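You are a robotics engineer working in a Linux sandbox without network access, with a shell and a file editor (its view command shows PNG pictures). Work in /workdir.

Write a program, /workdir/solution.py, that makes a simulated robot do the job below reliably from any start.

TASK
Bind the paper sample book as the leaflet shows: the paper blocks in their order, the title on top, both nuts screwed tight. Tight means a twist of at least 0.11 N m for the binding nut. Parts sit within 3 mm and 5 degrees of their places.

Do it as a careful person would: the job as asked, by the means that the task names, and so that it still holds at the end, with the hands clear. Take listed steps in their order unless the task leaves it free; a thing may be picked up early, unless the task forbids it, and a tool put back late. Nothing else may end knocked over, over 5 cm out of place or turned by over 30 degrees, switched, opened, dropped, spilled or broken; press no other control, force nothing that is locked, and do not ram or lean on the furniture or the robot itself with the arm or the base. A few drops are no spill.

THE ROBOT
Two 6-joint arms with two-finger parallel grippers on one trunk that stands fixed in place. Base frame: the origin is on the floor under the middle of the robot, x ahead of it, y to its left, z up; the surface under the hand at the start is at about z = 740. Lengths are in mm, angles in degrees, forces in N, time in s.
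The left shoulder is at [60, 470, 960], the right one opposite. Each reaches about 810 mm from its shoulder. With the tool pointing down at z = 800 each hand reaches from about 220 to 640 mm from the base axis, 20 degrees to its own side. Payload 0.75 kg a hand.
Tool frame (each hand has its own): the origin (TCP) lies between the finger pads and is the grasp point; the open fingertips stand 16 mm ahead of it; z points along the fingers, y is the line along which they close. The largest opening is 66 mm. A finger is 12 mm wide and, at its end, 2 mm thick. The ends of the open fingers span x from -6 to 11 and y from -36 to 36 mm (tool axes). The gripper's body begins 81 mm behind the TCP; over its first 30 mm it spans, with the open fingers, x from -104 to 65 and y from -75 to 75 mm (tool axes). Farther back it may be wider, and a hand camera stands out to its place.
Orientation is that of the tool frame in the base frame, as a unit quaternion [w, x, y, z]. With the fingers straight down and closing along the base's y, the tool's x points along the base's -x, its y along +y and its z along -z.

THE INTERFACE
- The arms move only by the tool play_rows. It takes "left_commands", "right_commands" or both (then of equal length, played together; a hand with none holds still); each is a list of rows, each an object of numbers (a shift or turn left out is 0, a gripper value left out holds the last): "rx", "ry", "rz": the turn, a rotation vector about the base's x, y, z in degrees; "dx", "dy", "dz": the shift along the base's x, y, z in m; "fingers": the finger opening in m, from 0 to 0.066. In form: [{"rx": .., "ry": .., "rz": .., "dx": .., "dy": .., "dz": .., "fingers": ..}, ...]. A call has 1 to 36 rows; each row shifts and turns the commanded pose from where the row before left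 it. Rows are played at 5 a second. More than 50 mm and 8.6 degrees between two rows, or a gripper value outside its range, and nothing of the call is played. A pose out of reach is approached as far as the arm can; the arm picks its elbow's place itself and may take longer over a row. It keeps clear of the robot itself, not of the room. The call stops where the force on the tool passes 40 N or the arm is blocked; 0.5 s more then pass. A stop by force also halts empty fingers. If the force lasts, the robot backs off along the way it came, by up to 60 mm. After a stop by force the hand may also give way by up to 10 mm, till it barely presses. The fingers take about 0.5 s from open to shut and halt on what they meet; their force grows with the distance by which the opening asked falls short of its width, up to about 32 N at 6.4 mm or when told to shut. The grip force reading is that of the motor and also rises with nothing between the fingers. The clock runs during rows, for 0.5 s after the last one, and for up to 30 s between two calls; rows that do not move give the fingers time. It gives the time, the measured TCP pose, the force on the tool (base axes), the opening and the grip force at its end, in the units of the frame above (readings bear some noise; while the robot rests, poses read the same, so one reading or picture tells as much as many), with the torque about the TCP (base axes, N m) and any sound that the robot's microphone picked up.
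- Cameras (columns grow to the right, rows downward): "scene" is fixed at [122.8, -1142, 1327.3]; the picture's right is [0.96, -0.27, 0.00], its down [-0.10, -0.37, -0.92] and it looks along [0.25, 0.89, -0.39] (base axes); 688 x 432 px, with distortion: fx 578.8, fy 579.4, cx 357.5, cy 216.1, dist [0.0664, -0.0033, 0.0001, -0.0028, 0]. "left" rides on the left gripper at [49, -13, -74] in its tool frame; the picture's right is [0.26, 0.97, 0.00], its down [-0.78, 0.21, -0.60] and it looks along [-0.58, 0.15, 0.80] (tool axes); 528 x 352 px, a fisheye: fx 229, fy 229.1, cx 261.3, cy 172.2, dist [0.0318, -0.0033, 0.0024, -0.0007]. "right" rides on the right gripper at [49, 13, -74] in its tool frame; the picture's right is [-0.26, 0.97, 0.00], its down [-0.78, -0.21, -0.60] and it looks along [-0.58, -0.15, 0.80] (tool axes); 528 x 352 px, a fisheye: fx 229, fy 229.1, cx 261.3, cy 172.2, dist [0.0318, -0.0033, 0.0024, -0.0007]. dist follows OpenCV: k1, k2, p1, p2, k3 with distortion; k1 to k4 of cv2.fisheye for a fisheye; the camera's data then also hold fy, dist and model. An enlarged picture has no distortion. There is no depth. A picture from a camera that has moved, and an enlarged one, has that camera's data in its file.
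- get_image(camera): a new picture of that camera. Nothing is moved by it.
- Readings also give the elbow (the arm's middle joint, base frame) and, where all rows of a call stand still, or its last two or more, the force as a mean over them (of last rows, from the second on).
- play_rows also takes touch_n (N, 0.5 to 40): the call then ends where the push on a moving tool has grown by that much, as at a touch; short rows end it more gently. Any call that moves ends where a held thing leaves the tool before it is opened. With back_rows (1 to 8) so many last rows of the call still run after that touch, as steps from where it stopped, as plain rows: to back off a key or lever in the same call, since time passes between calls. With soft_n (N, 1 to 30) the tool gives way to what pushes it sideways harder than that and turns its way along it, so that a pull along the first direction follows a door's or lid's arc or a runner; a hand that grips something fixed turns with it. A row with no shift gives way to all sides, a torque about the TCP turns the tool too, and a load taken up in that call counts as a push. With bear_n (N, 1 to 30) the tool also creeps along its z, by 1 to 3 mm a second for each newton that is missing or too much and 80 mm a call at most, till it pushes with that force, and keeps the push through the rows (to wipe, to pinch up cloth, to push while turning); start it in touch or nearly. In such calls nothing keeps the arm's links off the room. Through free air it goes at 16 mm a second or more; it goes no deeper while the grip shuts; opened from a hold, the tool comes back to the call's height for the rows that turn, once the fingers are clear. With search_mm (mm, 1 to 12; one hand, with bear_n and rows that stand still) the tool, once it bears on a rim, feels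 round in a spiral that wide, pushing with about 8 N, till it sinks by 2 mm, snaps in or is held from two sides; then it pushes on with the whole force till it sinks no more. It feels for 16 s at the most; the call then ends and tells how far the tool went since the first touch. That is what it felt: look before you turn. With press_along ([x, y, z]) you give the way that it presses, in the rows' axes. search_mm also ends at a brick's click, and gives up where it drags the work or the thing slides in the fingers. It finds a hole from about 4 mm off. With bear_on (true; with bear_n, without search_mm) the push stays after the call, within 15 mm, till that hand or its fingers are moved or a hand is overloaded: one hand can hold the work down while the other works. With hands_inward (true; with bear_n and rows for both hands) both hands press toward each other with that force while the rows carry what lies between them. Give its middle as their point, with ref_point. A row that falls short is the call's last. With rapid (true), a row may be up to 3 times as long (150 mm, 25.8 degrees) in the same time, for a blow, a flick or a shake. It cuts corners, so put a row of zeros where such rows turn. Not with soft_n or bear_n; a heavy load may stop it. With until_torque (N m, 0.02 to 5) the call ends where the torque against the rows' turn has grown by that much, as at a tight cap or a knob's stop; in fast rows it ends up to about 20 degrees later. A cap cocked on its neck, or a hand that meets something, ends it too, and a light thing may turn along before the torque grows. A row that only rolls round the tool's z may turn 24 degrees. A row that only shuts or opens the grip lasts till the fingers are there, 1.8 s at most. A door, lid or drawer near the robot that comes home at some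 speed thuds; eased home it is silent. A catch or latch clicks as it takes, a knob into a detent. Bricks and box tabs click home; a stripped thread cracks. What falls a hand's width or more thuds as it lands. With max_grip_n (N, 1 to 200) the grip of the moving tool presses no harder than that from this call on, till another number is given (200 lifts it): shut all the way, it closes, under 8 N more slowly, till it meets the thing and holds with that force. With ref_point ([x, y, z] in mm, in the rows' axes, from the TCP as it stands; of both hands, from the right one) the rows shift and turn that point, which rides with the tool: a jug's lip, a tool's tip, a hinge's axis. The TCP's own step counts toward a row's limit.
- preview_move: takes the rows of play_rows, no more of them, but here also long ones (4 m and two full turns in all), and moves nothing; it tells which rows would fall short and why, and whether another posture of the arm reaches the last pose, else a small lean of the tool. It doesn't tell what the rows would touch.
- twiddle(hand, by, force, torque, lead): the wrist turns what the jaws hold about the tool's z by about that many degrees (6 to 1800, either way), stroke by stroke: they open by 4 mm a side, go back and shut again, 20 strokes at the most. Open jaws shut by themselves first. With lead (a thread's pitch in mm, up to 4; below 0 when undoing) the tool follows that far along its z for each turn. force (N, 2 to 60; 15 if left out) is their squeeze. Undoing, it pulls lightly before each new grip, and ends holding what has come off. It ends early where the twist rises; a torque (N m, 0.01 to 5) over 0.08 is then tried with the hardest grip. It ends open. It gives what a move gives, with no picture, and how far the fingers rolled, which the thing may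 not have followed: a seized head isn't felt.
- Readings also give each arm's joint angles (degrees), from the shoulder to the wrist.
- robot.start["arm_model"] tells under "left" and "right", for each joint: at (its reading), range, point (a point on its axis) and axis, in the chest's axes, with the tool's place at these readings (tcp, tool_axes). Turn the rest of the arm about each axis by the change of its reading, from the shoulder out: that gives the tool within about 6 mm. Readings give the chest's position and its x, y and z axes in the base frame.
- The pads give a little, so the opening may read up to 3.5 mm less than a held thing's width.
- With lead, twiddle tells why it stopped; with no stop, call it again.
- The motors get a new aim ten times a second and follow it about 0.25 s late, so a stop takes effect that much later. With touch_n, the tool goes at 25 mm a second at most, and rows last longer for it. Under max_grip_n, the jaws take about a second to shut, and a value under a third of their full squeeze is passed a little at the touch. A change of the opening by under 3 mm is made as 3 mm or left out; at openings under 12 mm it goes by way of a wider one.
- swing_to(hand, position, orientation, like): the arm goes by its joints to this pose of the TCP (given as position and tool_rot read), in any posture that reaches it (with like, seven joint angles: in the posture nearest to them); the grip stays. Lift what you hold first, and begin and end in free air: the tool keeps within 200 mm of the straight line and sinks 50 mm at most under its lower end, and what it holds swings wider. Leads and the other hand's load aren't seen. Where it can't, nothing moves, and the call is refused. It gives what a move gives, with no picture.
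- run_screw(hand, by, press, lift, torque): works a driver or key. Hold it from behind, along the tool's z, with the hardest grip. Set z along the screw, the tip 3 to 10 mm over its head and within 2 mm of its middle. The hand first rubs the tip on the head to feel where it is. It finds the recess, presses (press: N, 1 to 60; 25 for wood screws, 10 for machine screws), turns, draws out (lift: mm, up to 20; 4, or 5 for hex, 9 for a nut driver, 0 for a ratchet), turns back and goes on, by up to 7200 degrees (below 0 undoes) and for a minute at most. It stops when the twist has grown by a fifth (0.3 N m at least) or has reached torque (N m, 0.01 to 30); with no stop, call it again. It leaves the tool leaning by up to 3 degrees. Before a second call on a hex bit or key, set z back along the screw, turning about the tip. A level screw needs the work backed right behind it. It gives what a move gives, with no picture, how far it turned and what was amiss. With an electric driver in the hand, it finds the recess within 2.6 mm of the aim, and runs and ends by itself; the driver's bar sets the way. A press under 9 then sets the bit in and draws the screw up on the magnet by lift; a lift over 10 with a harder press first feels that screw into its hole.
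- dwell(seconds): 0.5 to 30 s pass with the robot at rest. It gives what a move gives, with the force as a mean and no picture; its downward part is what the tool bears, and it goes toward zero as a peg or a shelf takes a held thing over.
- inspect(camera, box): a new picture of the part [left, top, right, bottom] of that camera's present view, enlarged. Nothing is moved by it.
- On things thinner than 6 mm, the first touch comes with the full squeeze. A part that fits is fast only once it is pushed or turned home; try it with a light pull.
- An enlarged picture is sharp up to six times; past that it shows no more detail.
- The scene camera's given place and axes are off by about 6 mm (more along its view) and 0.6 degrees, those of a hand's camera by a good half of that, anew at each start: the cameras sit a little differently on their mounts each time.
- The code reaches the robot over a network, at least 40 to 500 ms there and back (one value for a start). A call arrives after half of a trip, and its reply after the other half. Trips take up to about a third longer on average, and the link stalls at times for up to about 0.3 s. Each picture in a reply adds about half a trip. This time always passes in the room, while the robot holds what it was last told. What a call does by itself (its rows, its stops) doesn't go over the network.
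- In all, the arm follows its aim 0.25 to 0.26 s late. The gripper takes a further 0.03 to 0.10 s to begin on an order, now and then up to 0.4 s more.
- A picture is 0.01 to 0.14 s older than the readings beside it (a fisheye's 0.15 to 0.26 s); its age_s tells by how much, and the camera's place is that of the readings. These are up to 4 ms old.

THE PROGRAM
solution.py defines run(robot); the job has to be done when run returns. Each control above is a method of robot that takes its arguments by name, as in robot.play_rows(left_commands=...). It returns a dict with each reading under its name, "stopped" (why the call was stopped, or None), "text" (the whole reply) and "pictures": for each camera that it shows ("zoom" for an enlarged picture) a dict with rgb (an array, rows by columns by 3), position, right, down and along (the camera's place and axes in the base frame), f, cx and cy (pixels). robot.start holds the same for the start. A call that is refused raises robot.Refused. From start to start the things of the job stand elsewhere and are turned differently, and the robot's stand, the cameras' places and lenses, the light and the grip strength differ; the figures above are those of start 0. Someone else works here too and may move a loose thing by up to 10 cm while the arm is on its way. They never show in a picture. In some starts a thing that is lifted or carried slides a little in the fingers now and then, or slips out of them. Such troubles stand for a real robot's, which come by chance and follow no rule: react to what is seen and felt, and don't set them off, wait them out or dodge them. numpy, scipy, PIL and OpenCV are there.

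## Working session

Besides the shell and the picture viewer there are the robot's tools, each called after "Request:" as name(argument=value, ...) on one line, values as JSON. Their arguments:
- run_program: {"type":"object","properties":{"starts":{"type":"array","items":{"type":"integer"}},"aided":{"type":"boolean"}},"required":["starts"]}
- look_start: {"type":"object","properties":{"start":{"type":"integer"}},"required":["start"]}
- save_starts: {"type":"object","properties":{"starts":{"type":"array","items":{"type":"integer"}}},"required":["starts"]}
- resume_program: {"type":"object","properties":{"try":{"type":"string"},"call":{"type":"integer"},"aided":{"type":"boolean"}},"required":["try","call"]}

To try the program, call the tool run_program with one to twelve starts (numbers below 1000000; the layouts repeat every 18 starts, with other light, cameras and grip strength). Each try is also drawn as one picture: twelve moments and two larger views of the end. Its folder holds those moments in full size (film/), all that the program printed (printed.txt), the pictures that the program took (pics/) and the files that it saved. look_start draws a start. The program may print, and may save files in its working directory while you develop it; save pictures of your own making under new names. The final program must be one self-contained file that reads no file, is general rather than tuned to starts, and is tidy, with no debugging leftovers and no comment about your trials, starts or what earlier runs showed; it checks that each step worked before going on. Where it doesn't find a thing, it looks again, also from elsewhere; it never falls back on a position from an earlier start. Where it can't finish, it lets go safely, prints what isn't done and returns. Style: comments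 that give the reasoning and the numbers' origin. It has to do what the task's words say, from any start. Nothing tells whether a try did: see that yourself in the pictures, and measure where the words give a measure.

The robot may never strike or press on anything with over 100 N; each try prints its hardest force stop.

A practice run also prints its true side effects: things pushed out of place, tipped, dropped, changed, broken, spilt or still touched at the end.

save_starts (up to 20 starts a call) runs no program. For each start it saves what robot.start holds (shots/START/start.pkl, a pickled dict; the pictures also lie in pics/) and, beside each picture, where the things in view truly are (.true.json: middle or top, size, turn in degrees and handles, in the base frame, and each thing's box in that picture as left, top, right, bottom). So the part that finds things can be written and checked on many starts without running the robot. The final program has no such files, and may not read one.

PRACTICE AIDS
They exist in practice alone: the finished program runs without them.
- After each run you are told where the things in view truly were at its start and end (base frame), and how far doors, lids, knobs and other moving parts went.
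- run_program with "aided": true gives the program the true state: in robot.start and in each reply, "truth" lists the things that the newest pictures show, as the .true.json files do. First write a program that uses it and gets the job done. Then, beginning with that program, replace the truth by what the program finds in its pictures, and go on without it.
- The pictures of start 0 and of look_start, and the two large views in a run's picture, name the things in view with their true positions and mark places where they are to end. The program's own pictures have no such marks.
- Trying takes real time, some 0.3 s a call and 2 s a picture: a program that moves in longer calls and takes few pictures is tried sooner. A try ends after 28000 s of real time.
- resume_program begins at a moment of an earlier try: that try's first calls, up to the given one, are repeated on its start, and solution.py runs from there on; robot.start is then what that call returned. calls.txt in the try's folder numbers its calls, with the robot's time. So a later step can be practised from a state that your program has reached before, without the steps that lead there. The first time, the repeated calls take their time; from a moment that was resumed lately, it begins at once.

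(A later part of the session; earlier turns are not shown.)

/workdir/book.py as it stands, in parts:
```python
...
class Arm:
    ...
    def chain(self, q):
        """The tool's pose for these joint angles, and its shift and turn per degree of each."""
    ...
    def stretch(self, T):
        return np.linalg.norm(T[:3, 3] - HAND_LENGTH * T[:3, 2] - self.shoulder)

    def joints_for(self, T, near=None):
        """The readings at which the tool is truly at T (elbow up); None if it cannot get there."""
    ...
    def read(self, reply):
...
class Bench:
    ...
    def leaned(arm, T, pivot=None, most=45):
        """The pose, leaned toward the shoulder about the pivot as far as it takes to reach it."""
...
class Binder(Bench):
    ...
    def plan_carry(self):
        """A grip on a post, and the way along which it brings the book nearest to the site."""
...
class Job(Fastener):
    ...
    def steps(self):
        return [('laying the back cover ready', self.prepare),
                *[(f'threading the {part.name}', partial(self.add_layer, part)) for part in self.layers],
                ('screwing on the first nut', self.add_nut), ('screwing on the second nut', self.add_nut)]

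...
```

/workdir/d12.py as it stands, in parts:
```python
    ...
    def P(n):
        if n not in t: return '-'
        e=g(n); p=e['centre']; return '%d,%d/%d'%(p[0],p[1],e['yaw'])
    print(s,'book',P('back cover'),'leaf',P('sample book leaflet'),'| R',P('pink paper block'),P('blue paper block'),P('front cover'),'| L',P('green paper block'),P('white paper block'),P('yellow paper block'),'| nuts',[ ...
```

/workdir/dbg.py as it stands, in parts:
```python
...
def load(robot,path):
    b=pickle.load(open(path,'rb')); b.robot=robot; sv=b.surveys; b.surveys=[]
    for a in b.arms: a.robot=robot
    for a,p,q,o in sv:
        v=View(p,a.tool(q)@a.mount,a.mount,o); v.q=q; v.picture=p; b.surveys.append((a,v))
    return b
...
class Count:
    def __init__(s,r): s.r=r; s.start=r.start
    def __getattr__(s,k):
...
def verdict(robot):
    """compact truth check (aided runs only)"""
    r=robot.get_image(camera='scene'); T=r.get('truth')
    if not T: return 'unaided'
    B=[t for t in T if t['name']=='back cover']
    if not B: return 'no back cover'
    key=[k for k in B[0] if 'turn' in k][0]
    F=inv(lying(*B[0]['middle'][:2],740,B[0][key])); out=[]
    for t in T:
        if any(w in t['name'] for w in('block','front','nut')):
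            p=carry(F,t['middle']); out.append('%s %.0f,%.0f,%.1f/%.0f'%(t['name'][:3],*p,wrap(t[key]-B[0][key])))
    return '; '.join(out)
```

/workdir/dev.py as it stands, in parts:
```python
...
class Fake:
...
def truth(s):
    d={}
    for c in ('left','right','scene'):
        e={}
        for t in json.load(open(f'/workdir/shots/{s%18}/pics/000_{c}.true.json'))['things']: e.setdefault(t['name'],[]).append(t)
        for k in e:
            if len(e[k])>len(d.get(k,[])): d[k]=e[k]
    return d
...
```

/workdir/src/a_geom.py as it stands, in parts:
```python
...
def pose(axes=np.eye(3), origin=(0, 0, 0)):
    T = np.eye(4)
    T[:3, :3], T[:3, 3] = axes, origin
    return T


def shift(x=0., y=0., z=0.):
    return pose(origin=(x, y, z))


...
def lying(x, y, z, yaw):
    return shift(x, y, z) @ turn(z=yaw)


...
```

```bash
cd /workdir; for s in 2 13; do echo "#### $s"; sed '/^Traceback/,$d' runs/039_start$s/out.txt | grep -v '^  \(pick miss\|held change\)' | sed -E 's/( -?[0-9]+\/[0-9.]+S?){6,} /  ... /' | cut -c1-170; done;  for s in 6 9 17; do echo "#### $s"; sed '/^Traceback/,$d' runs/039_start$s/out.txt | sed -n '/first nut/,$p'| sed -E 's/( -?[0-9]+\/[0-9.]+S?){6,} /  ... /' | cut -c1-170;  done
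```

```text
#### 2
== laying the back cover ready call 0 pic 0
== threading the blue block call 90 pic 31
  tips [-2.25 -1.17  0.35 -0.43 -0.15  0.07] share 0.94 0.96 vis 0.85
  lower 0.5 short  ... push 5.6
  gaps [0.53 1.2 ] off [-0.23 -0.73 -0.22 -0.48] shares 0.95 0.98 [368.86   1.56 743.55   0.09   0.11 -88.99] tilt 0.7
== threading the green block call 134 pic 34
  tips [ 0.27 -0.62 -0.47  0.08 -0.25  0.1 ] share 0.96 0.99 vis 1.00
  lower 0.8 short  ... push 8.1
  gaps [0.64 0.2 ] off [0.04 0.45 0.04 0.49] shares 0.97 0.97 [357.34  18.82 742.98   0.01  -0.18 -85.64] tilt 0.4
== threading the yellow block call 178 pic 38
  tips [ 0.38 -0.49 -0.01  0.19 -0.03 -0.01] share 0.93 0.98 vis 1.00
  lower 2.1 short  ... push 8.7
  gaps [ 0.92 -0.18] off [-0.25 -0.18 -0.25 -0.45] shares 0.98 0.93 [358.8   17.63 743.61  -0.01   0.01 -85.68] tilt 0.8
== threading the pink block call 215 pic 41
  tips [-1.34  0.16 -1.1  -0.11 -0.04  0.16] share 0.87 0.91 vis 1.00
  lower 1.5 short  ... push 9.3
  gaps [0.94 0.91] off [0.86 1.84 0.86 2.25] shares 0.93 0.84 [370.26   0.23 743.65  -0.05   0.04 -88.71] tilt 0.5
== threading the white block call 260 pic 45
  tips [-0.63 -0.45 -0.08 -0.02  0.08  0.1 ] share 0.85 0.96 vis 0.82
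  lower 1.0 short  ... push 8.4
  gaps [-0.79 -1.3 ] off [-0.39 -0.06 -0.38  0.79] shares 0.94 0.89 [359.02  18.39 744.4    0.07  -0.   -85.19] tilt 0.3
== threading the front cover call 306 pic 49
  tips [-1.3  -0.59 -0.96  0.1   0.06  0.07] share 0.87 0.88 vis 0.84
  lower 0.2 short  ... push -0.2
  gaps [-0.53 -0.21] off [-0.13  0.43 -0.13  0.42] shares 0.97 0.98 [368.72   1.05 744.     0.07  -0.01 -89.11] tilt 0.3
== screwing on the first nut call 338 pic 53
  nut [ 573.75 -173.4   754.79] [0. 0. 1.] moved [0.11 1.19 1.3 ]
  nut miss [-1.06 -2.33 -1.48 -0.18  0.36 -0.21] lean 5
  lay tilt 0 lean 5
  nut [ 446.5  -291.34  752.69] [0. 0. 1.] moved [-1.01  2.59  0.38]
  nut miss [-0.36 -1.16  0.1  -0.27  0.04 -0.13] lean 0
  held [ 0.45 -0.02 13.29] tilt 0.3 share 1.00 0.99
  rough [-1.79  1.45 -1.09  0.22  0.11  0.03] 0.96 post [ 0.62 -0.25  0.05] 1.00
  nut depth -0.6  ... push 0.3
  held [ 0.44 -0.03 13.27] tilt 0.4 share 1.00 0.99
  rough [-0.16  0.95  0.36  0.32 -0.1  -0.41] 1.00 post [-0.02 -0.06  0.01] 1.00
  nut depth 1.8  ... push 5.8
  held [ 1.03 -0.   12.39] tilt 0.5 share 1.00 1.00
  rough [-0.22  0.23 -0.14 -0.02  0.05 -0.49] 0.99 post [-0.03 -0.04  0.01] 1.00
  nut depth 5.2  ... push 8.6
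  on book [41.14 18.33 57.4 ] 0.97
  hold [-1.16  3.01 -2.49] [-5.1, 6.5, 12.9]
  round [391.59 -40.48   5.32] miss [ -5.11  -0.03 -30.65]
  round [391.47 -40.65   5.16] miss [-0.51  1.47 -0.47]
  0.030/1  0.000/1  0.000/1  0.010/1  0.010/1  -0.040/1  round [393.15 -40.08   3.77] miss [-2.36  1.27 -0.76]
  round [393.29 -40.2    3.75] miss [-0.44 -1.13  0.66]
  0.040/1  0.010/1  0.020/1  0.040/1  0.030/1  0.030/1  round [395.22 -41.06   1.99] miss [-1.51 -1.24  0.17]
  0.020/1  0.000/1  0.030/1  0.020/1  0.000/1  0.050/1  round [393.81 -41.71   0.19] miss [-1.11  1.84  0.12]
  0.040/1  -0.010/1  0.020/1 g20  0.045/8 g20  0.061/8  round [393.12 -40.82  -0.76] miss [-1.09  1.21  0.12]
 g20  0.111/8  round [391.46 -41.21  -1.09] miss [0.55 1.22 0.01]
 g20  0.122/8
  proofs 2 gap -0.6 grip 0.1
== screwing on the second nut call 558 pic 73
  nut [366.38 225.84 751.22] [-0.07 -0.66  0.75] moved [ 0.57 -2.09  0.42]
  nut miss [-0.15  0.12 -1.23  0.27  0.    0.07] lean 30
  lay tilt 2 lean 10
  nut [444.97 360.65 752.33] [0. 0. 1.] moved [ 0.19 -1.5   1.21]
  nut miss [ 1.2  -0.44  0.08 -0.06 -0.44  0.02] lean 0
  held [ 0.57  0.3  11.43] tilt 2.9 share 1.00 0.98
  rough [ 2.53 -0.57  1.8   0.07 -0.01 -0.06] 0.92 post [-0.11  0.26  0.  ] 0.98
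  nut depth 7.6  ... push 7.0
  on book [-41.19  19.42  55.34] 0.93
  hold [-0.91 -2.76 -1.59] [-4.4, -7.2, 11.5]
  round [383.07  62.63   3.7 ] miss [  0.01   3.17 -29.95]
  round [383.72  63.11   3.53] miss [-0.    1.84 -1.14]
  0.050/1  0.000/1  0.040/1  0.000/1  0.010/1 g20  0.013/8  round [381.31  64.51   2.12] miss [-1.06 -0.33 -2.39]
  round [381.46  64.82   0.98] miss [-0.44  0.83  1.39]
  0.030/1  0.030/1  0.040/1 g20  0.010/8  0.000/1  0.050/1  round [381.73  64.7    1.03] miss [ 0.21 -0.02 -0.91]
  0.030/1  0.020/1  0.010/1  0.050/1  0.020/1  0.010/1  round [381.82  64.44  -0.61] miss [ 1.17  0.29 -0.65]
  0.040/1  -0.020/1  0.030/1  0.000/1 g20  0.064/8  round [382.44  63.61  -0.22] miss [ 2.06  1.71 -1.66]
 g20  0.113/8  round [381.56  64.71  -3.25] miss [ 0.09 -0.3  -2.98]
  round [381.4   64.54  -3.  ] miss [2.08 0.57 1.91]
 g20  0.133/8
  proofs 2 gap -2.8 grip 0.0
#### 13
== laying the back cover ready call 0 pic 0
== threading the blue block call 71 pic 28
  tips [-0.4   0.79  0.65 -0.   -0.13  0.2 ] share 0.94 1.00 vis 0.86
  lower 52.7 short  ... push 1.9
  tips [ 0.47  0.21 -0.17  0.01 -0.08 -0.14] share 0.95 0.99 vis 0.78
  lower 3.4 short  ... push 8.1
  gaps [0.51 0.32] off [ 0.49 -0.63  0.49 -0.45] shares 0.95 0.97 [325.47  49.32 736.81  -0.27   0.03 -88.59] tilt 0.3
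== threading the green block call 151 pic 33
  tips [ 0.55  0.03 -0.04  0.08 -0.01 -0.22] share 0.95 0.96 vis 0.92
  lower 0.2 short  ... push -1.3
  gaps [0.62 1.23] off [-0.32 -0.62 -0.31 -0.29] shares 0.95 0.91 [333.2   45.76 736.27   0.01   0.05 -90.24] tilt 0.6
== threading the yellow block call 202 pic 37
  tips [ 1.28 -0.21  1.53 -0.02  0.12 -0.41] share 0.94 0.97 vis 1.00
  lower 0.4 short  ... push 7.9
  gaps [0.28 0.23] off [0.14 0.31 0.14 0.16] shares 0.92 0.90 [330.1   43.51 738.14   0.01  -0.01 -90.59] tilt 0.3
== threading the pink block call 250 pic 40
  tips [-0.61  1.6  -0.15  0.12 -0.11 -0.07] share 0.90 0.91 vis 0.84
  lower 29.1 short  ... push 5.1
  tips [-0.14  0.08 -0.06  0.05 -0.08  0.01] share 0.80 0.86 vis 0.89
  lower 1.5 short  ... push 9.9
  gaps [ 0.34 -0.13] off [-0.36  0.43 -0.36  0.56] shares 0.93 0.86 [325.27  48.1  737.02   0.04   0.04 -89.77] tilt 0.3
== threading the white block call 323 pic 45
  tips [ 0.73 -0.53 -0.24  0.16 -0.11 -0.05] share 0.91 0.98 vis 1.00
  lower 0.3 short  ... push 4.8
  gaps [-0.08  0.02] off [ 0.5  -0.85  0.5  -0.86] shares 0.96 0.70 [331.5   45.12 738.14   0.03  -0.01 -90.85] tilt 0.7
== threading the front cover call 373 pic 49
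  tips [-1.25  1.69  0.19  0.14  0.18  0.06] share 0.89 0.97 vis 0.98
  lower 0.3 short  ... push 3.8
  gaps [ 0.15 -0.82] off [ 0.18 -0.16  0.19  0.04] shares 0.99 0.99 [325.48  49.19 737.03  -0.02  -0.   -89.57] tilt 0.7
== screwing on the first nut call 419 pic 53
  nut [ 296.75 -219.84  751.04] [0. 0. 1.] moved [-0.66 -2.65 -1.44]
  nut miss [-0.49  1.17  0.58  0.1  -0.11 -0.24] lean 0
  held [-0.05 -0.13 10.85] tilt 1.1 share 1.01 0.97
  rough [-0.57  1.86  0.33  0.01  0.01 -0.42] 1.00 post [-0.02  0.02  0.04] 1.00
  nut depth 4.5  ... push 11.3
  on book [39.39 18.34 56.36] 0.96
  hold [-3.72  4.49 -4.1 ] [-2.5, 4.6, 14.7]
  round [347.06   7.43   5.1 ] miss [ -3.94  -0.62 -25.85]
  round [346.97   7.04   5.42] miss [-0.46  0.13  0.01]
 g33  0.015/8  0.050/1  0.000/1  0.040/1  0.030/1  0.020/1  round [348.26   7.4    3.68] miss [-1.53 -0.2  -1.65]
  0.040/1  0.010/1  0.040/1  0.030/1 g33  0.014/8  0.000/1  round [347.92   7.19   2.35] miss [-0.66  0.08 -3.61]
  round [348.2    7.23   2.03] miss [-1.34 -0.76 -0.81]
  0.050/1  0.020/1  0.030/1  0.020/1  0.010/1 g33  0.013/8  round [347.47   6.16   0.09] miss [-0.95  0.54 -4.39]
  round [347.71   6.13   0.02] miss [-1.62 -1.14  1.16]
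  0.000/1  0.030/1 g33  0.036/8 g33  0.066/8  round [347.68   4.74  -0.99] miss [-2.06 -0.   -0.84]
 g33  0.080/8  round [346.25   4.54  -1.27] miss [-0.78 -0.05  0.26]
 g33  0.190/8  round [342.86   4.09  -1.43] miss [ 2.57  0.04 -0.88]
  round [342.63   3.68  -0.89] miss [-1.23  0.92  0.27]
   [stopped 654 play_rows: stopped in row 7 (right hand): the held thing left the tool; the commanded pose is now the measured one]
  -0.020/1  round [338.53   0.32  -0.29] miss [-14.    -3.8   -0.96]
  round [336.51  -0.35  -1.13] miss [1.09 0.08 0.94]
  0.050/1 g33  0.122/8
  proofs 2 gap -0.7 grip 0.1
== screwing on the second nut call 687 pic 74
   [715 ['left hand out of reach, approached as far as the arm can: row 14 (row 14: the arm is stretched; short by 5.0 mm and 0.0 degrees)']]
   [717 ['left hand out of reach, approached as far as the arm can: row 1 (row 1: the arm is stretched; short by 37.0 mm and 2.0 degrees)']]
#### 6
== screwing on the first nut call 324 pic 60
  nut [292.67 287.43 754.2 ] [0. 0. 1.] moved [-1.1  -0.29  1.86]
  nut miss [-0.52  0.31  1.38  0.24  0.15  0.05] lean 0
  held [ 0.7   0.28 11.03] tilt 2.3 share 1.00 0.97
  rough [ 1.42 -0.65  0.53  0.05 -0.1  -0.17] 0.93 post [-0.09 -0.05 -0.  ] 0.89
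  nut depth 5.6  ... push 8.2
  on book [-41.25  18.3   54.97] 0.92
  hold [-3.68 -6.47 -5.31] [-3.1, -7.2, 15.1]
  round [316.72  47.39   5.46] miss [ -0.73   4.64 -30.87]
  round [317.23  48.06   5.72] miss [ 1.98  1.33 -0.48]
  0.020/1  0.020/1  0.020/1  0.030/1  0.010/1  0.020/1  round [315.81  49.82   4.15] miss [-1.15  0.95  0.34]
 g33  0.041/8  0.030/1  0.020/1  0.010/1  0.010/1  0.020/1  round [315.8   50.41   2.1 ] miss [-1.4   1.65  0.78]
  0.030/1  -0.010/1  -0.010/1  0.000/1  0.020/1  0.040/1  round [316.76  50.2    0.82] miss [-0.96  2.78  0.88]
  -0.010/1 g33  0.025/8  0.040/1 g33  0.073/8  round [316.66  49.98  -0.45] miss [-0.71  0.86  1.45]
 g33  0.111/8  round [316.92  50.05  -1.17] miss [-0.83  0.39  1.65]
   [stopped 492 play_rows: stopped in row 7 (left hand): the held thing left the tool; the commanded pose is now the measured one]
  0.010/1  round [322.87  49.35  -1.35] miss [-15.6   -4.1    1.85]
  round [322.37  49.91  -0.86] miss [1.7  0.13 1.3 ]
 g33  0.060/8  round [318.86  53.47  -0.3 ] miss [-1.87 -2.49  0.58]
  0.050/1 g33  0.100/8  round [322.38  52.74  -0.56] miss [0.28 0.66 0.6 ]
 g34  0.109/8  round [319.27  52.55  -0.51] miss [-2.18 -2.63 -0.54]
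 g33  0.089/8  round [324.05  52.67  -0.39] miss [-0.07  1.82 -0.32]
 g33  0.099/8  round [322.25  52.1   -0.66] miss [-0.48  0.67  0.2 ]
  0.030/1 g33  0.138/8
  proofs 2 gap -0.1 grip 0.0
== screwing on the second nut call 585 pic 86
#### 9
== screwing on the first nut call 366 pic 57
  nut [ 338.76 -107.16  752.1 ] [0. 0. 1.] moved [ 0.16 -0.25 -0.66]
  nut miss [-0.47 -1.34 -0.76 -0.07  0.01 -0.46] lean 0
  held [ 2.   -0.2  13.47] tilt 2.0 share 1.00 0.91
  rough [-2.5   1.46 -0.85 -0.08 -0.09 -0.75] 0.99 post [-0.08  0.18  0.03] 1.00
  nut depth 1.7  ... push 5.3
  held [ 2.67 -0.1  12.26] tilt 0.7 share 1.01 0.93
  rough [-0.41  0.44  0.76  0.18 -0.02 -0.07] 1.00 post [-0.   -0.01  0.04] 1.00
  nut depth 2.1  ... push 5.1
  held [ 2.71 -0.07 12.19] tilt 0.9 share 1.00 0.93
  rough [ 0.13 -0.37 -0.24 -0.09 -0.07  0.55] 1.00 post [-0.02  0.01  0.03] 1.00
  nut depth 4.8  ... push 9.5
  on book [38.59 18.64 56.5 ] 0.99
  hold [-3.2   0.71 -2.44] [-1.4, 0.7, 12.7]
  round [364.27 -52.15   4.92] miss [ -1.45   2.69 -33.52]
  round [364.19 -52.25   4.94] miss [-0.51  0.57 -0.45]
  -0.010/1  -0.020/1 g33  0.031/8  0.030/1  0.040/1  -0.030/1  round [363.62 -52.33   3.88] miss [-1.09  1.61 -0.18]
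  0.040/1  0.010/1  0.020/1  -0.010/1  0.010/1  0.040/1  round [364.14 -51.58   1.71] miss [-1.85  1.11 -0.3 ]
  0.040/1  0.010/1  -0.010/1  0.000/1  0.040/1  0.010/1  round [364.42 -51.27   0.08] miss [-1.24 -0.3   0.01]
  0.030/1  0.030/1  0.020/1  0.040/1 g33  0.075/8  round [364.19 -51.23  -0.87] miss [-1.01  1.12 -1.44]
  0.000/1  round [361.07 -52.48  -1.25] miss [ 2.65  1.09 -1.38]
  round [361.01 -52.4   -1.06] miss [0.05 0.63 1.92]
 g33  0.186/8  round [358.38 -52.51  -1.38] miss [1.69 0.1  1.18]
  0.040/1  round [369.12 -48.59  -1.48] miss [-8.59 -1.83  1.06]
  round [368.66 -48.98  -0.96] miss [-0.16  0.11 -0.16]
 g34  0.169/8
  proofs 2 gap -1.3 grip 0.1
== screwing on the second nut call 589 pic 77
   [600 ["left hand out of reach, approached as far as the arm can: row 12 (row 12: the arm would meet the robot's body; short by 4.0 mm and 0.0 degrees)"]]
  nut [291.22 293.87 750.14] [-0.59 -0.    0.81] moved [ 1.42 -2.47  0.57]
   [603 ["left hand out of reach, approached as far as the arm can: row 5 (row 5: the arm would meet the robot's body; short by 5.0 mm and 0.0 degrees)"]]
   [604 ["left hand out of reach, approached as far as the arm can: row 8 (row 8: the arm would meet the robot's body; short by 5.0 mm and 0.0 degrees)"]]
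   [605 ["left hand out of reach, approached as far as the arm can: row 9 (row 9: the arm would meet the robot's body; short by 3.0 mm and 0.0 degrees)"]]
  nut miss [ 11.5   -6.89 -54.07   0.06   3.53  -2.23] lean 30
#### 17
== screwing on the first nut call 467 pic 69
   [482 ["left hand out of reach, approached as far as the arm can: row 18 (row 18: the arm would meet the robot's body; short by 3.0 mm and 0.0 degrees)"]]
  nut [344.44 420.53 750.34] [-0.69 -0.01  0.72] moved [ 1.59  1.26 -0.67]
  nut miss [  1.25   4.52 -47.47  -2.64   2.37  -1.78] lean 25
```

View /workdir/runs/039_start13/film.png

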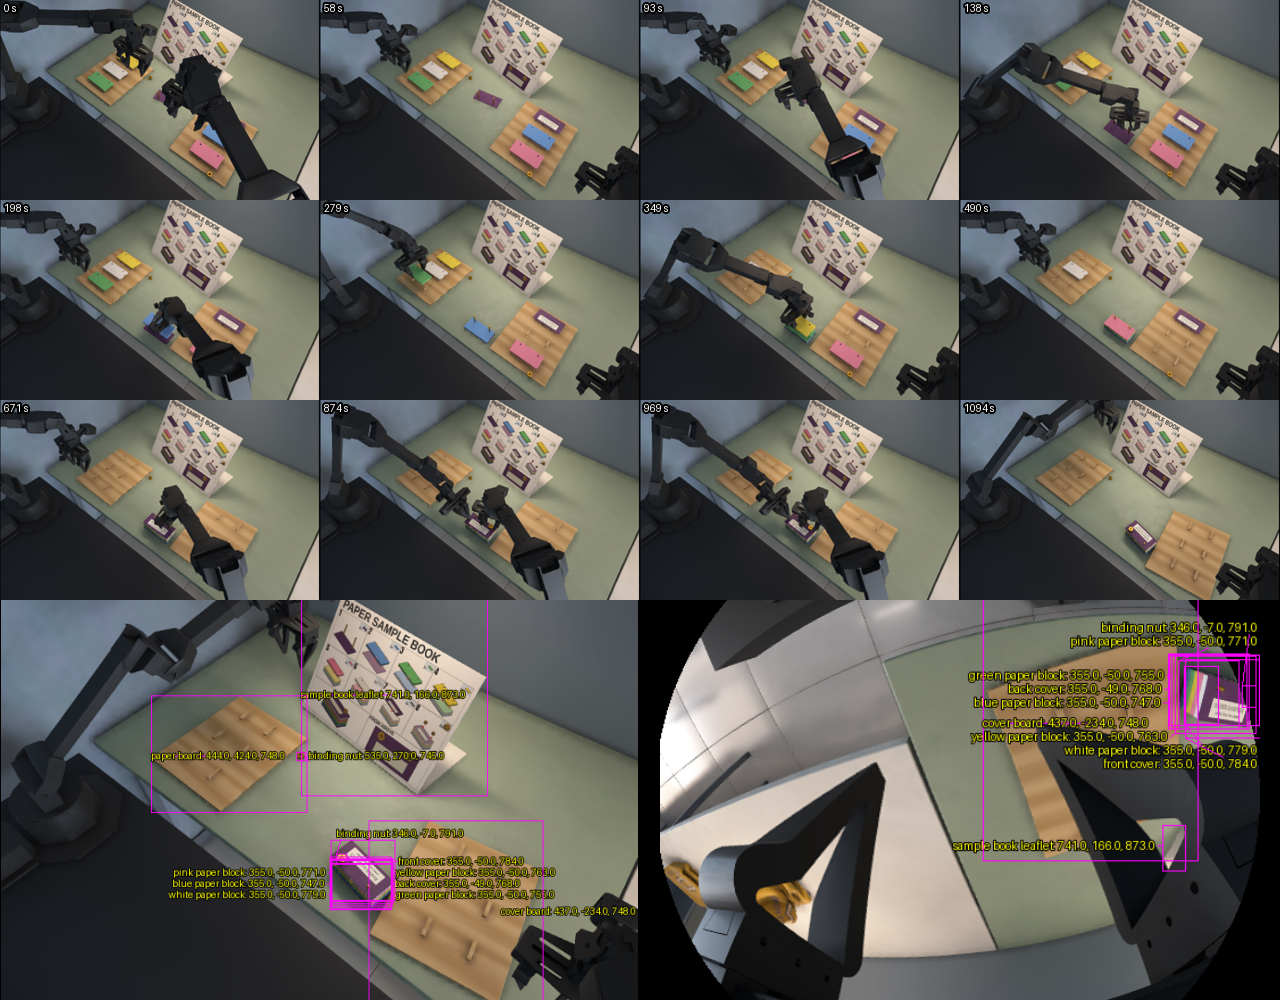

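```bash
cd /workdir
cat > d23.py <<'E'
from dev import *
import dbg
for s in (6,9,13,17,2):
    D=pickle.load(open(f'runs/039_start{s}/log.pkl','rb')); b=pickle.load(open(f'runs/039_start{s}/s0.pkl','rb'))
    A={a.side:a for a in b.arms}
    if s==6: print(A['left'].limits.T, A['left'].shoulder)
    print(s,'offsets',A['left'].offset,A['right'].offset)
    P=[p for p in D['play'] if p['qc'] is not None]
    ok=[p for p in P if abs(p['q']-p['qc']).max()<3.5]
    st=[A[p['side']].stretch(A[p['side']].chain(p['qc'])[0]) for p in ok]
    print('  ok stretch',min(st),max(st),'elbow',min(p['qc'][2] for p in ok),max(p['qc'][2] for p in ok))
    for p in P:
        if abs(p['q']-p['qc']).max()>=3.5:
            a=A[p['side']]; T=a.chain(p['qc'])[0]; U=a.chain(p['q'])[0]
            print('  bad',p['side'],p['n'],p['q0'],p['qc'],p['q'],'goal',T[:3,3],T[:3,2],'%.0f'%a.stretch(T),'got',U[:3,3],'%.0f'%a.stretch(U),p['stopped'] and p['stopped'][:30])
    print('  last',P[-1]['side'],P[-1]['q'])
E
OMP_NUM_THREADS=1 timeout 300 python d23.py; grep -A14 '^Traceback' runs/039_start6/out.txt | head -24 | grep -v '~~'
```

```text
[[-175. -104.    2. -175. -105. -175.]
 [ 175.   70.  178.  175.  126.  175.]] [ 60.2 470.  960.1]
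6 offsets [ 0.   -0.35  0.47 -4.57 -1.97  0.96] [-0.   -0.44  0.21  4.59 -2.05  0.87]
  ok stretch 241.977574558552 596.3451537794471 elbow 31.750463825439663 144.1555898758374
  bad right 19 [ 54.37  19.5  121.16  85.59  23.7   61.59] [ 17.36 -20.91 131.12  -5.32  70.11  16.63] [ 18.53 -19.09 128.46  -4.    73.95  16.82] goal [ 284.37 -418.19  959.05] [ 0.02 -0.08 -1.  ] 304 got [ 282.46 -409.64  964.69] 316 None
  bad right 14 [ 18.53 -19.09 128.46  -4.    73.95  16.82] [44.68 32.34 61.97 -5.56 87.14 -2.33] [44.77 35.41 56.03 -4.96 92.72 -2.58] goal [ 432.96 -128.6   960.45] [ 0.05 -0.09 -1.  ] 548 got [ 432.91 -124.49  964.1 ] 560 None
  bad right 2 [ 55.52  66.34  31.21 -20.1  107.98 145.75] [ 55.37  60.57  30.29 -20.9  110.2  145.45] [ 55.62  63.6   26.16 -20.59 111.78 144.35] goal [410.04 -81.04 877.14] [ 0.07 -0.49 -0.87] 598 got [408.64 -76.23 867.48] 601 None
  bad right 45 [ 55.62  63.6   26.16 -20.59 111.78 144.35] [46.09 26.03 69.05 -4.68 84.14 -1.51] [46.51 30.81 62.38 -4.39 90.12 -1.33] goal [ 409.56 -130.47  977.89] [ 0.07 -0.05 -1.  ] 530 got [ 410.56 -122.82  971.74] 547 None
  bad right 33 [ 54.28  55.93  39.71 -17.59 103.19 146.26] [ 17.36 -21.87 132.    -4.64  69.75  17.06] [ 18.38 -20.27 129.04  -3.5   73.29  17.32] goal [ 280.43 -417.04  958.39] [ 0.03 -0.07 -1.  ] 300 got [ 281.28 -408.87  966.41] 313 None
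  last left [ 17.56 -20.08 132.19   4.81  69.9   16.59]
9 offsets [ 0.   -0.35  0.41 -3.53  1.41  0.86] [ 0.    0.68 -0.52 -3.21 -0.49 -4.62]
  ok stretch 215.36235936589344 595.2275805826862 elbow 32.70328576400888 149.59067470130765
  bad left 15 [ 60.79  -7.06 149.89 -50.8   31.4  -72.92] [ 60.16   8.77 149.9  -78.4   24.71 -42.46] [ 61.09   4.84 151.82 -72.62  26.69 -47.81] goal [262.16 281.81 792.76] [ 0.48 -0.01 -0.88] 214 got [255.38 293.08 803.87] 204 None
  bad left 8 [ 60.89   5.11 151.44 -71.97  26.6  -48.58] [ 57.54  12.9  148.93 -87.66  23.56 -35.41] [ 59.69   4.97 151.87 -74.04  26.48 -47.84] goal [273.39 282.98 779.04] [ 0.48 -0.01 -0.88] 219 got [260.42 296.62 803.76] 204 None
  bad left 10 [ 59.69   4.97 151.87 -74.04  26.48 -47.84] [ 56.2   15.98 147.59 -94.07  23.37 -29.8 ] [ 59.89   5.07 151.83 -75.59  27.5  -45.9 ] goal [282.3  279.85 769.88] [ 0.49 -0.02 -0.87] 225 got [263.42 297.07 805.55] 204 None
  bad left 12 [ 59.89   5.07 151.83 -75.59  27.5  -45.9 ] [  54.9    19.02  146.82 -100.09   23.47  -24.58] [ 60.     4.51 151.95 -75.65  28.47 -45.51] goal [288.17 281.43 758.98] [ 0.49 -0.01 -0.87] 229 got [265.34 298.69 808.88] 204 None
  last left [ 60.     4.51 151.95 -75.65  28.47 -45.51]
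13 offsets [-0.   -0.39  0.09  0.78 -0.14  0.76] [-0.    0.65 -0.54  1.62  1.94  0.8 ]
  ok stretch 294.1036604594848 596.6976017945094 elbow 31.34533789337453 133.1623840729165
  bad right 8 [42.21 22.82 95.32  0.03 61.8  42.46] [30.07 56.66 32.27  0.01 89.13 30.08] [30.09 55.7  35.9  -0.07 87.42 30.39] goal [ 570.76 -174.35  881.08] [ 0.03  0.02 -1.  ] 596 got [ 566.16 -177.12  871.78] 592 None
  bad right 8 [ 59.21  42.37  66.99   9.3   57.79 144.5 ] [ 64.48  54.74  30.79  -1.73  91.04 153.63] [ 64.42  53.67  34.59  -1.71  89.02 153.34] goal [319.94  60.13 908.7 ] [ 0.05  0.04 -1.  ] 597 got [318.72  56.19 899.38] 593 None
  bad left 20 [ 41.39  19.81 118.59  75.04  30.91  65.73] [ 17.54 -20.96 132.26  -1.34  68.22  16.66] [ 18.32 -18.66 127.99   0.35  72.43  16.47] goal [280.28 404.97 952.81] [ 0.02  0.02 -1.  ] 298 got [285.14 394.28 964.35] 318 None
  bad left 12 [ 18.32 -18.66 127.99   0.35  72.43  16.47] [22.81 31.26 64.49 -1.88 83.71 -2.27] [22.91 35.28 56.28 -0.7  90.97 -2.36] goal [530.   279.41 955.91] [ 0.02  0.03 -1.  ] 542 got [533.6  272.52 962.8 ] 560 None
  bad left 6 [22.95 35.49 55.93 -0.71 91.09 -2.39] [ 24.66   5.72 101.31  -1.55  71.05  -2.65] [25.04  9.46 95.37 -0.51 77.3  -2.8 ] goal [410.09 314.98 965.12] [ 0.04  0.01 -1.  ] 428 got [414.81 306.22 969.77] 450 None
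  bad left 6 [25.1   9.59 95.33 -0.51 77.21 -2.77] [18.04 30.83 65.07 -1.75 83.5  -2.17] [18.4  34.77 57.08 -0.79 90.99 -2.61] goal [542.6  319.25 956.6 ] [ 0.02  0.03 -1.  ] 540 got [544.91 311.6  963.3 ] 558 None
  bad left 40 [ 58.48  32.8   70.55  -0.54  74.84 147.52] [55.21 29.66 63.48 -1.6  84.17 -2.29] [55.08 34.68 53.66 -0.56 92.32 -2.79] goal [355.21  55.   975.41] [ 0.05 -0.02 -1.  ] 544 got [357.87  46.99 981.84] 565 None
  bad left 12 [55.09 34.99 53.1  -0.51 92.49 -2.82] [ 24.57   5.74 101.31  -1.54  70.8   -2.52] [25.11  9.8  94.99 -0.58 77.21 -2.81] goal [411.11 315.12 965.08] [ 0.05  0.01 -1.  ] 428 got [416.69 305.1  969.29] 451 None
  bad left 6 [25.13  9.94 94.85 -0.57 77.19 -2.85] [18.11 30.72 65.06 -1.49 83.54 -1.89] [18.7  34.63 57.31 -0.68 90.67 -1.98] goal [542.02 317.84 957.64] [ 0.02  0.02 -1.  ] 540 got [544.2  308.61 963.33] 558 None
  bad left 12 [18.73 34.7  57.18 -0.67 90.72 -1.98] [49.01 39.01 50.54 -1.39 89.72 -2.04] [48.68 45.38 37.93 -0.41 99.33 -2.5 ] goal [416.43  67.27 958.3 ] [ 0.03  0.01 -1.  ] 571 got [420.46  62.22 963.72] 589 None
  bad left 18 [48.68 45.66 37.44 -0.34 99.47 -2.52] [ 17.26 -22.13 132.25  -1.38  68.33  16.96] [ 17.54 -19.41 127.93   0.41  72.73  15.99] goal [280.42 406.26 957.54] [ 0.03  0.01 -1.  ] 298 got [285.34 397.42 967.79] 318 None
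  bad left 11 [ 17.54 -19.41 127.93   0.41  72.73  15.99] [ 35.27 -10.47 122.05  -1.35  67.44  -3.35] [ 35.12  -8.11 117.59  -0.17  73.    -3.79] goal [296.53 308.14 955.82] [ 0.03  0.01 -1.  ] 344 got [298.32 303.12 965.8 ] 363 None
  bad left 14 [ 35.16  -7.99 117.52  -0.14  72.97  -3.78] [12.43 47.23 35.39 -1.56 93.57 -1.53] [ 13.03  56.93  15.64  -0.61 107.34  -1.9 ] goal [619.36 352.32 959.27] [ 0.07  0.01 -1.  ] 592 got [616.37 343.3  964.02] 605 None
  bad left 12 [ 13.03  57.91  12.96  -0.59 108.27  -1.98] [39.95 49.48 31.87 -0.44 88.83 -1.91] [ 13.02  57.83  13.21  -0.62 108.6   -1.7 ] goal [519.08  87.49 958.01] [ 0.14 -0.1  -0.99] 596 got [616.58 343.41 967.11] 606 None
  last left [ 13.02  57.83  13.21  -0.62 108.6   -1.7 ]
17 offsets [ 0.    0.35 -0.16 -4.01 -0.29  3.75] [-0.    0.36 -0.27  1.79  1.53  1.09]
  ok stretch 192.0144176878727 597.5012839925175 elbow 30.303313873531643 154.30978185703094
  bad left 36 [  17.01  -13.49  154.21  -23.48   16.22 -140.88] [  16.56    1.85  155.56 -106.57    7.92  -57.02] [  21.32   -7.93  155.85  -57.59   15.05 -102.28] goal [324.01 418.99 801.25] [ 0.44  0.01 -0.9 ] 186 got [314.19 417.82 832.95] 184 None
  bad left 32 [  20.88   -7.72  155.67  -58.38   14.61 -102.17] [  15.59    7.28  154.19 -130.41    9.98  -33.59] [ 21.2   -5.63 155.44 -62.72  14.69 -97.22] goal [333.09 421.1  786.16] [ 0.44  0.01 -0.9 ] 193 got [316.53 418.76 826.37] 186 None
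  bad left 35 [ 21.2   -5.63 155.44 -62.72  14.69 -97.22] [  15.16   10.97  153.19 -140.53   11.96  -23.73] [ 20.46  -1.72 154.77 -75.5   13.42 -84.6 ] goal [338.56 421.71 775.31] [ 0.44  0.02 -0.9 ] 198 got [323.17 419.67 815.78] 190 None
  bad left 33 [ 20.46  -1.72 154.77 -75.5   13.42 -84.6 ] [  14.75   14.53  151.82 -147.08   13.36  -17.44] [ 19.99   1.82 153.76 -87.92  12.79 -72.42] goal [344.05 421.06 764.19] [ 0.44  0.01 -0.9 ] 204 got [330.84 418.48 806.79] 195 None
  bad left 21 [ 20.     1.94 153.72 -86.22  12.82 -74.22] [  19.85   -9.92  150.09  -39.13   19.63 -122.89] [  25.14  -18.48  148.43  -33.11   33.28 -126.63] goal [337.33 414.9  857.54] [ 0.45  0.06 -0.89] 213 got [321.1  413.61 893.13] 221 None
  bad left 48 [  25.06  -18.66  148.36  -33.08   33.29 -126.69] [ 17.52 -20.77 130.98   4.25  69.27  14.12] [ 16.41 -24.32 126.86   7.3   78.5   12.79] goal [277.86 386.82 958.7 ] [-0.01 -0.07 -1.  ] 304 got [264.29 384.   994.58] 323 None
  last right [ 17.14 -20.61 132.43  -1.73  66.53  16.39]
2 offsets [ 0.   -0.43  0.61 -3.35 -0.09  2.47] [ 0.    1.39 -0.83 -6.32  0.5  -0.77]
  ok stretch 293.7921244321003 596.6902366815382 elbow 31.091642615728432 133.25010218880902
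  last right [ 17.69 -20.86 132.93   6.43  67.6   18.26]
Traceback (most recent call last):
  File "solution.py", line 9, in run
    TAG[0]='nut%d'%(k-7) if k>6 else name.split()[2]; print('==',name,calls(),'pic',len(LOG)); step(); save(b,'s%d'%k)
  File "/workdir/book.py", line 1436, in add_nut
    self.bring_nut(arm, nut)
  File "/workdir/book.py", line 1338, in bring_nut
    self.find_nut(nut, len(self.surveys))
  File "/workdir/book.py", line 1205, in find_nut
    nut.pose = self.search(nut, recognise, since)
  File "/workdir/book.py", line 847, in search
    view = self.survey(self.nearest_arm(place), *place)
--
Traceback (most recent call last):
  File "solution.py", line 17, in run
    b.clear_hands(); print('V2',verdict(robot))
  File "/workdir/dbg.py", line 52, in verdict
    key=[k for k in B[0] if 'turn' in k][0]
IndexError: list index out of range
```

```bash
cd /workdir
python - <<'E'
s=open('/workdir/dbg.py').read()
s=s.replace("s.r=r; s.start=r.start","s.r=r; s.start=r.start; s.Refused=r.Refused")
s=s.replace("key=[k for k in B[0] if 'turn' in k][0]","key='yaw'").replace("['middle']","['centre']")
open('/workdir/dbg.py','w').write(s)
E
cat > solution.py <<'E'
import numpy as np
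def run(robot):
    def tz(r): return r['right_wrist_torque'][2]
    print('dwell.5',[tz(robot.dwell(seconds=.5)) for _ in range(8)])
    print('dwell2',[tz(robot.dwell(seconds=2)) for _ in range(8)])
    print('1row',[tz(robot.play_rows(right_commands=[{'dz':0}])) for _ in range(8)])
    print('6row',[tz(robot.play_rows(right_commands=[{'dz':0}]*6)) for _ in range(8)])
    print('mv6row',[tz(robot.play_rows(right_commands=[{'rz':-5}]+[{'dz':0}]*6)) for _ in range(8)])
    r=robot.play_rows(right_commands=[{'rz':5}]+[{'dz':0}]*6); print([k for k in r]); print([l for l in r['text'].split('\n') if 'mean' in l])
    r=robot.preview_move(right_commands=[{'dx':-.2,'dy':-.2,'dz':-.2}]); print(r['text'][:500], list(r))
    r=robot.preview_move(right_commands=[{'dx':.02}]); print(r['text'][:300])
E
cat > d24.py <<'E'
from dev import *
st=pickle.load(open('shots/10/start.pkl','rb')); b=Job(Fake(st))
D=pickle.load(open('runs/039_start10/log.pkl','rb')); print([ (p['side'],p['q']) for p in D['play'][-3:]])
b.book.pose=lying(500,70,740,-154); b.site=lying(400,0,740,-90)
arm,grip,way=b.plan_carry(); G=b.book.pose@grip; print(arm.side,G[:3,3],G[:3,2],G[:3,0])
for z in (0,45,50,60,70,80): T=b.leaned(arm,shift(z=z)@G); print(z,arm.stretch(T),arm.joints_for(T))
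for s in range(18):
    t=truth(s); print(s,[(n['centre'],n['tilt']) for n in t.get('binding nut',[])])
E
OMP_NUM_THREADS=1 timeout 300 python d24.py
```

```text
[('left', array([40.63, 55.58, 31.38,  1.85, 87.27, -1.42])), ('left', array([ 18.15, -21.11, 132.44,   1.64,  67.79,  17.6 ])), ('right', array([ 17.69, -20.9 , 132.45,   0.33,  70.1 ,  15.  ]))]
left [535.64  76.89 785.31] [ 0.34 -0.23 -0.91] [ 0.76 -0.51  0.41]
0 536.2915087711419 [  40.43   50.51   66.68   -4.16   38.96 -170.93]
45 538.8464185409937 [  40.43   46.23   65.65   -3.75   44.26 -171.48]
50 539.3613554076431 [  40.43   45.81   65.43   -3.71   44.9  -171.54]
60 540.528527991445 [  40.43   45.     64.95   -3.62   46.2  -171.66]
70 541.8777606047574 [  40.43   44.23   64.38   -3.55   47.53 -171.77]
80 543.4076971330597 [  40.43   43.5    63.74   -3.47   48.9  -171.88]
0 [([466.0, 183.0, 753.0], 0), ([505.0, -172.0, 753.0], 0)]
1 [([463.0, 214.0, 750.0], 90), ([594.0, -119.0, 753.0], 0)]
2 [([363.0, 219.0, 750.0], 41), ([563.0, -153.0, 753.0], 0)]
3 [([528.0, 284.0, 753.0], 0), ([344.0, -175.0, 753.0], 0)]
4 [([479.0, 193.0, 753.0], 0), ([330.0, -154.0, 753.0], 0)]
5 [([469.0, 399.0, 753.0], 0), ([442.0, -191.0, 753.0], 0)]
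6 [([284.0, 279.0, 753.0], 0), ([397.0, -115.0, 750.0], 40)]
7 [([416.0, 233.0, 753.0], 0), ([419.0, -367.0, 753.0], 0)]
8 [([298.0, 319.0, 753.0], 0), ([530.0, -80.0, 753.0], 0)]
9 [([293.0, 288.0, 749.0], 36), ([329.0, -102.0, 753.0], 0)]
10 [([416.0, 177.0, 749.0], 36), ([502.0, -162.0, 749.0], 38)]
11 [([638.0, 325.0, 753.0], 0), ([544.0, -91.0, 753.0], 0)]
12 [([332.0, 406.0, 753.0], 0), ([491.0, -196.0, 753.0], 0)]
13 [([535.0, 270.0, 745.0], 0), ([302.0, -223.0, 753.0], 0)]
14 [([364.0, 267.0, 753.0], 0), ([374.0, -316.0, 753.0], 0)]
15 [([467.0, 238.0, 753.0], 0), ([632.0, -147.0, 753.0], 0)]
16 [([581.0, 470.0, 753.0], 0), ([459.0, -151.0, 753.0], 0)]
17 [([338.0, 411.0, 750.0], 44), ([565.0, -92.0, 753.0], 0)]
```

Request:
run_program(starts=[1], aided=true)

```text
start 1: the program ran to its end; ended at 67 s after 43 calls; force stops 0; side effects: none; picture: runs/040_start1/film.png
truly, at the start (base frame, mm): back cover middle [487.0, 40.0, 768.0], turned -125.0 degrees; blue paper block middle [482.0, -239.0, 760.0], turned -90.0 degrees; green paper block middle [401.0, 361.0, 760.0], turned -92.0 degrees; yellow paper block middle [591.0, 355.0, 760.0], turned -95.0 degrees; pink paper block middle [387.0, -240.0, 760.0], turned -90.0 degrees; white paper block middle [496.0, 358.0, 760.0], turned -92.0 degrees; front cover middle [577.0, -238.0, 757.0], turned -92.0 degrees; binding nut middle [463.0, 214.0, 750.0], turned 179.0 degrees; binding nut middle [594.0, -119.0, 753.0], turned 71.0 degrees; cover board middle [472.0, -229.0, 748.0], turned -89.0 degrees; paper board middle [485.0, 348.0, 748.0], turned -92.0 degrees
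truly, at the end (base frame, mm): back cover middle [487.0, 40.0, 768.0], turned -125.0 degrees; blue paper block middle [482.0, -239.0, 760.0], turned -90.0 degrees; green paper block middle [401.0, 361.0, 760.0], turned -92.0 degrees; yellow paper block middle [591.0, 355.0, 760.0], turned -95.0 degrees; pink paper block middle [387.0, -240.0, 760.0], turned -90.0 degrees; white paper block middle [496.0, 358.0, 760.0], turned -92.0 degrees; front cover middle [577.0, -238.0, 757.0], turned -92.0 degrees; binding nut middle [463.0, 214.0, 750.0], turned 179.0 degrees; binding nut middle [594.0, -119.0, 753.0], turned 71.0 degrees; cover board middle [472.0, -229.0, 748.0], turned -89.0 degrees; paper board middle [485.0, 348.0, 748.0], turned -92.0 degrees
dwell.5 [0.02, 0.0, 0.0, -0.01, 0.03, 0.02, -0.02, 0.0]
dwell2 [0.02, -0.01, -0.03, 0.0, -0.01, -0.02, -0.01, -0.01]
1row [0.01, 0.02, 0.01, 0.01, -0.02, 0.01, -0.01, 0.02]
6row [-0.02, 0.01, 0.0, 0.0, 0.01, -0.02, -0.01, 0.05]
mv6row [-0.02, -0.02, -0.03, -0.04, 0.05, 0.0, 0.0, -0.03]
['stopped', 'text', 't', 'left_position', 'left_tool_rot', 'left_wrist_force', 'left_mean force', 'left_wrist_torque', 'left_grip_width', 'left_gripper_force', 'left_joint angles', 'left_elbow', 'right_position', 'right_tool_rot', 'right_wrist_force', 'right_mean force', 'right_wrist_torque', 'right_grip_width', 'right_gripper_force', 'right_joint angles', 'right_elbow', "right joints allow a turn about the tool's z of", 'chest position', 'chest axes', 'truth', 'pictures']
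['left_mean force: [0.06, 0.16, -0.07]', 'right_mean force: [-0.66, -0.43, -0.12]']
right hand would fall short: row 1 (row 1: the arm would meet the robot's body; short by 71.0 mm and 0.0 degrees; no clear posture reaches the last pose from here) ['stopped', 'text', 'right hand would fall short', 'truth', 'pictures']
every row is in reach
```

```bash
cd /workdir; for s in 17 6 9; do echo "#### $s"; sed '/first nut/,$d' runs/039_start$s/out.txt | grep -v '^  \(pick miss\|tips\)' | sed -E 's/( -?[0-9]+\/[0-9.]+S?){6,} /  ... /' | cut -c1-120 | awk '/held change/{ n=split($0,a,/[][]/); split(a[2],v," "); if (v[1]^2+v[2]^2+v[3]^2>9 || v[4]^2+v[5]^2+v[6]^2>9) print; next} {print}'; done
```

```text
#### 17
== laying the back cover ready call 0 pic 0
== threading the blue block call 79 pic 34
  lower 52.7 short  ... push 6.1
  lower 2.2 short  ... push 10.1
  gaps [0.56 0.65] off [-0.11 -0.67 -0.11 -0.68] shares 0.95 0.97 [357.24  44.44 740.27   0.02   0.07 -90.46] tilt 0.2
== threading the green block call 149 pic 40
  lower 44.2 short  ... push 5.3
  lower 44.2 short  ... push 5.3
  lower 0.1 short  ... push 0.4
  gaps [0.17 0.17] off [0.37 0.5  0.37 0.53] shares 0.94 0.95 [382.39  44.65 740.77  -0.01   0.07 -89.5 ] tilt 0.1
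== threading the yellow block call 234 pic 47
  lower 36.7 short  ... push 6.4
  held change [ 0.2  -0.18 -5.2  -1.23 -0.46  0.04] share 1.00
  lower 36.6 short  ... push 5.8
  lower 36.3 short  ... push 6.1
  lower 0.4 short  ... push -0.6
  gaps [1.11 0.39] off [-0.35 -0.01 -0.35 -0.18] shares 0.94 0.76 [383.5   44.91 739.55  -0.08   0.05 -89.09] tilt 0.4
== threading the pink block call 314 pic 53
  lower 0.9 short  ... push 9.1
  gaps [ 0.65 -0.28] off [-0.62 -1.08 -0.62 -0.7 ] shares 0.93 0.83 [358.63  44.27 740.86  -0.02   0.05 -90.1 ] tilt 0.1
== threading the white block call 368 pic 58
  lower 1.5 short  ... push 8.7
  gaps [-0.41 -0.21] off [-0.13  0.7  -0.12 -0.56] shares 0.95 0.85 [385.28  44.77 741.58   0.01   0.   -89.7 ] tilt 0.2
== threading the front cover call 407 pic 63
  lower 12.5 short  ... push 6.5
  lower 0.8 short  ... push 8.1
  gaps [-0.36 -1.28] off [-0.34 -0.18 -0.33 -0.15] shares 0.97 0.98 [362.54  45.22 741.24   0.01   0.02 -89.98] tilt 0.8
#### 6
== laying the back cover ready call 0 pic 0
== threading the blue block call 71 pic 32
  lower 2.2 short  ... push 9.6
  gaps [2.09 0.65] off [-0.87 -0.78 -0.85 -0.78] shares 0.90 0.93 [270.89   0.98 738.77  -0.1    0.13 -90.44] tilt 1.0
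== threading the green block call 119 pic 37
  lower 0.5 short  ... push 8.4
  gaps [1.11 0.23] off [0.   0.01 0.01 0.2 ] shares 0.98 0.94 [293.12   1.16 741.59  -0.03  -0.06 -90.32] tilt 0.7
== threading the yellow block call 171 pic 42
  lower 3.0 short  ... push 8.7
  gaps [2.   0.59] off [ 0.64 -0.74  0.65 -0.68] shares 0.97 0.89 [295.5    1.42 741.82  -0.1    0.01 -90.53] tilt 1.1
== threading the pink block call 211 pic 45
  lower 0.5 short  ... push 5.7
  gaps [ 0.28 -0.19] off [-0.21 -0.01 -0.21 -0.38] shares 0.95 0.80 [272.58   2.03 738.84  -0.01   0.03 -90.68] tilt 0.4
== threading the white block call 250 pic 50
  lower 0.4 short  ... push 0.3
  gaps [0.51 0.65] off [-0.07  0.76 -0.07  0.5 ] shares 0.95 0.70 [295.84   1.35 742.83  -0.    -0.01 -90.35] tilt 0.6
== threading the front cover call 285 pic 55
  lower 0.4 short  ... push 2.6
  gaps [-0.62 -0.73] off [-0.51  0.39 -0.51  0.64] shares 0.96 0.97 [272.69   1.31 739.2    0.07   0.01 -90.77] tilt 0.3
#### 9
== laying the back cover ready call 0 pic 0
== threading the blue block call 74 pic 32
  lower 0.6 short  ... push 9.1
  gaps [0.62 0.48] off [-0.22 -0.55 -0.22 -0.5 ] shares 0.96 0.97 [346.46 -11.08 739.88  -0.02   0.04 -92.88] tilt 0.1
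== threading the green block call 134 pic 36
  lower 3.2 short  ... push 10.9
  gaps [-0.23  0.02] off [ 0.06 -0.25  0.06 -0.43] shares 0.96 0.95 [340.13  -1.23 741.19  -0.02   0.01 -90.93] tilt 0.3
== threading the yellow block call 181 pic 40
  lower 36.6 short  ... push 7.0
  lower 0.3 short  ... push 2.6
  gaps [1.34 0.86] off [0.04 0.25 0.05 0.05] shares 0.94 0.89 [340.29  -3.29 740.42   0.03   0.08 -91.21] tilt 0.3
== threading the pink block call 242 pic 44
  lower 1.2 short  ... push 9.0
  gaps [ 0.14 -0.23] off [-0.19 -0.51 -0.19 -0.47] shares 0.93 0.89 [346.69 -14.07 740.18   0.02   0.08 -92.89] tilt 0.2
== threading the white block call 285 pic 48
  lower 1.0 short  ... push 8.5
  gaps [0.94 0.45] off [ 0.85 -1.29  0.85 -1.47] shares 0.95 0.75 [336.92  -2.66 742.03   0.02  -0.01 -91.06] tilt 0.2
== threading the front cover call 323 pic 52
  lower 12.6 short  ... push 7.2
  lower 0.2 short  ... push -2.2
  gaps [-0.45 -1.32] off [-0.18 -0.13 -0.18  0.1 ] shares 0.95 1.00 [345.2  -14.5  740.25   0.05   0.04 -92.77] tilt 0.6
```

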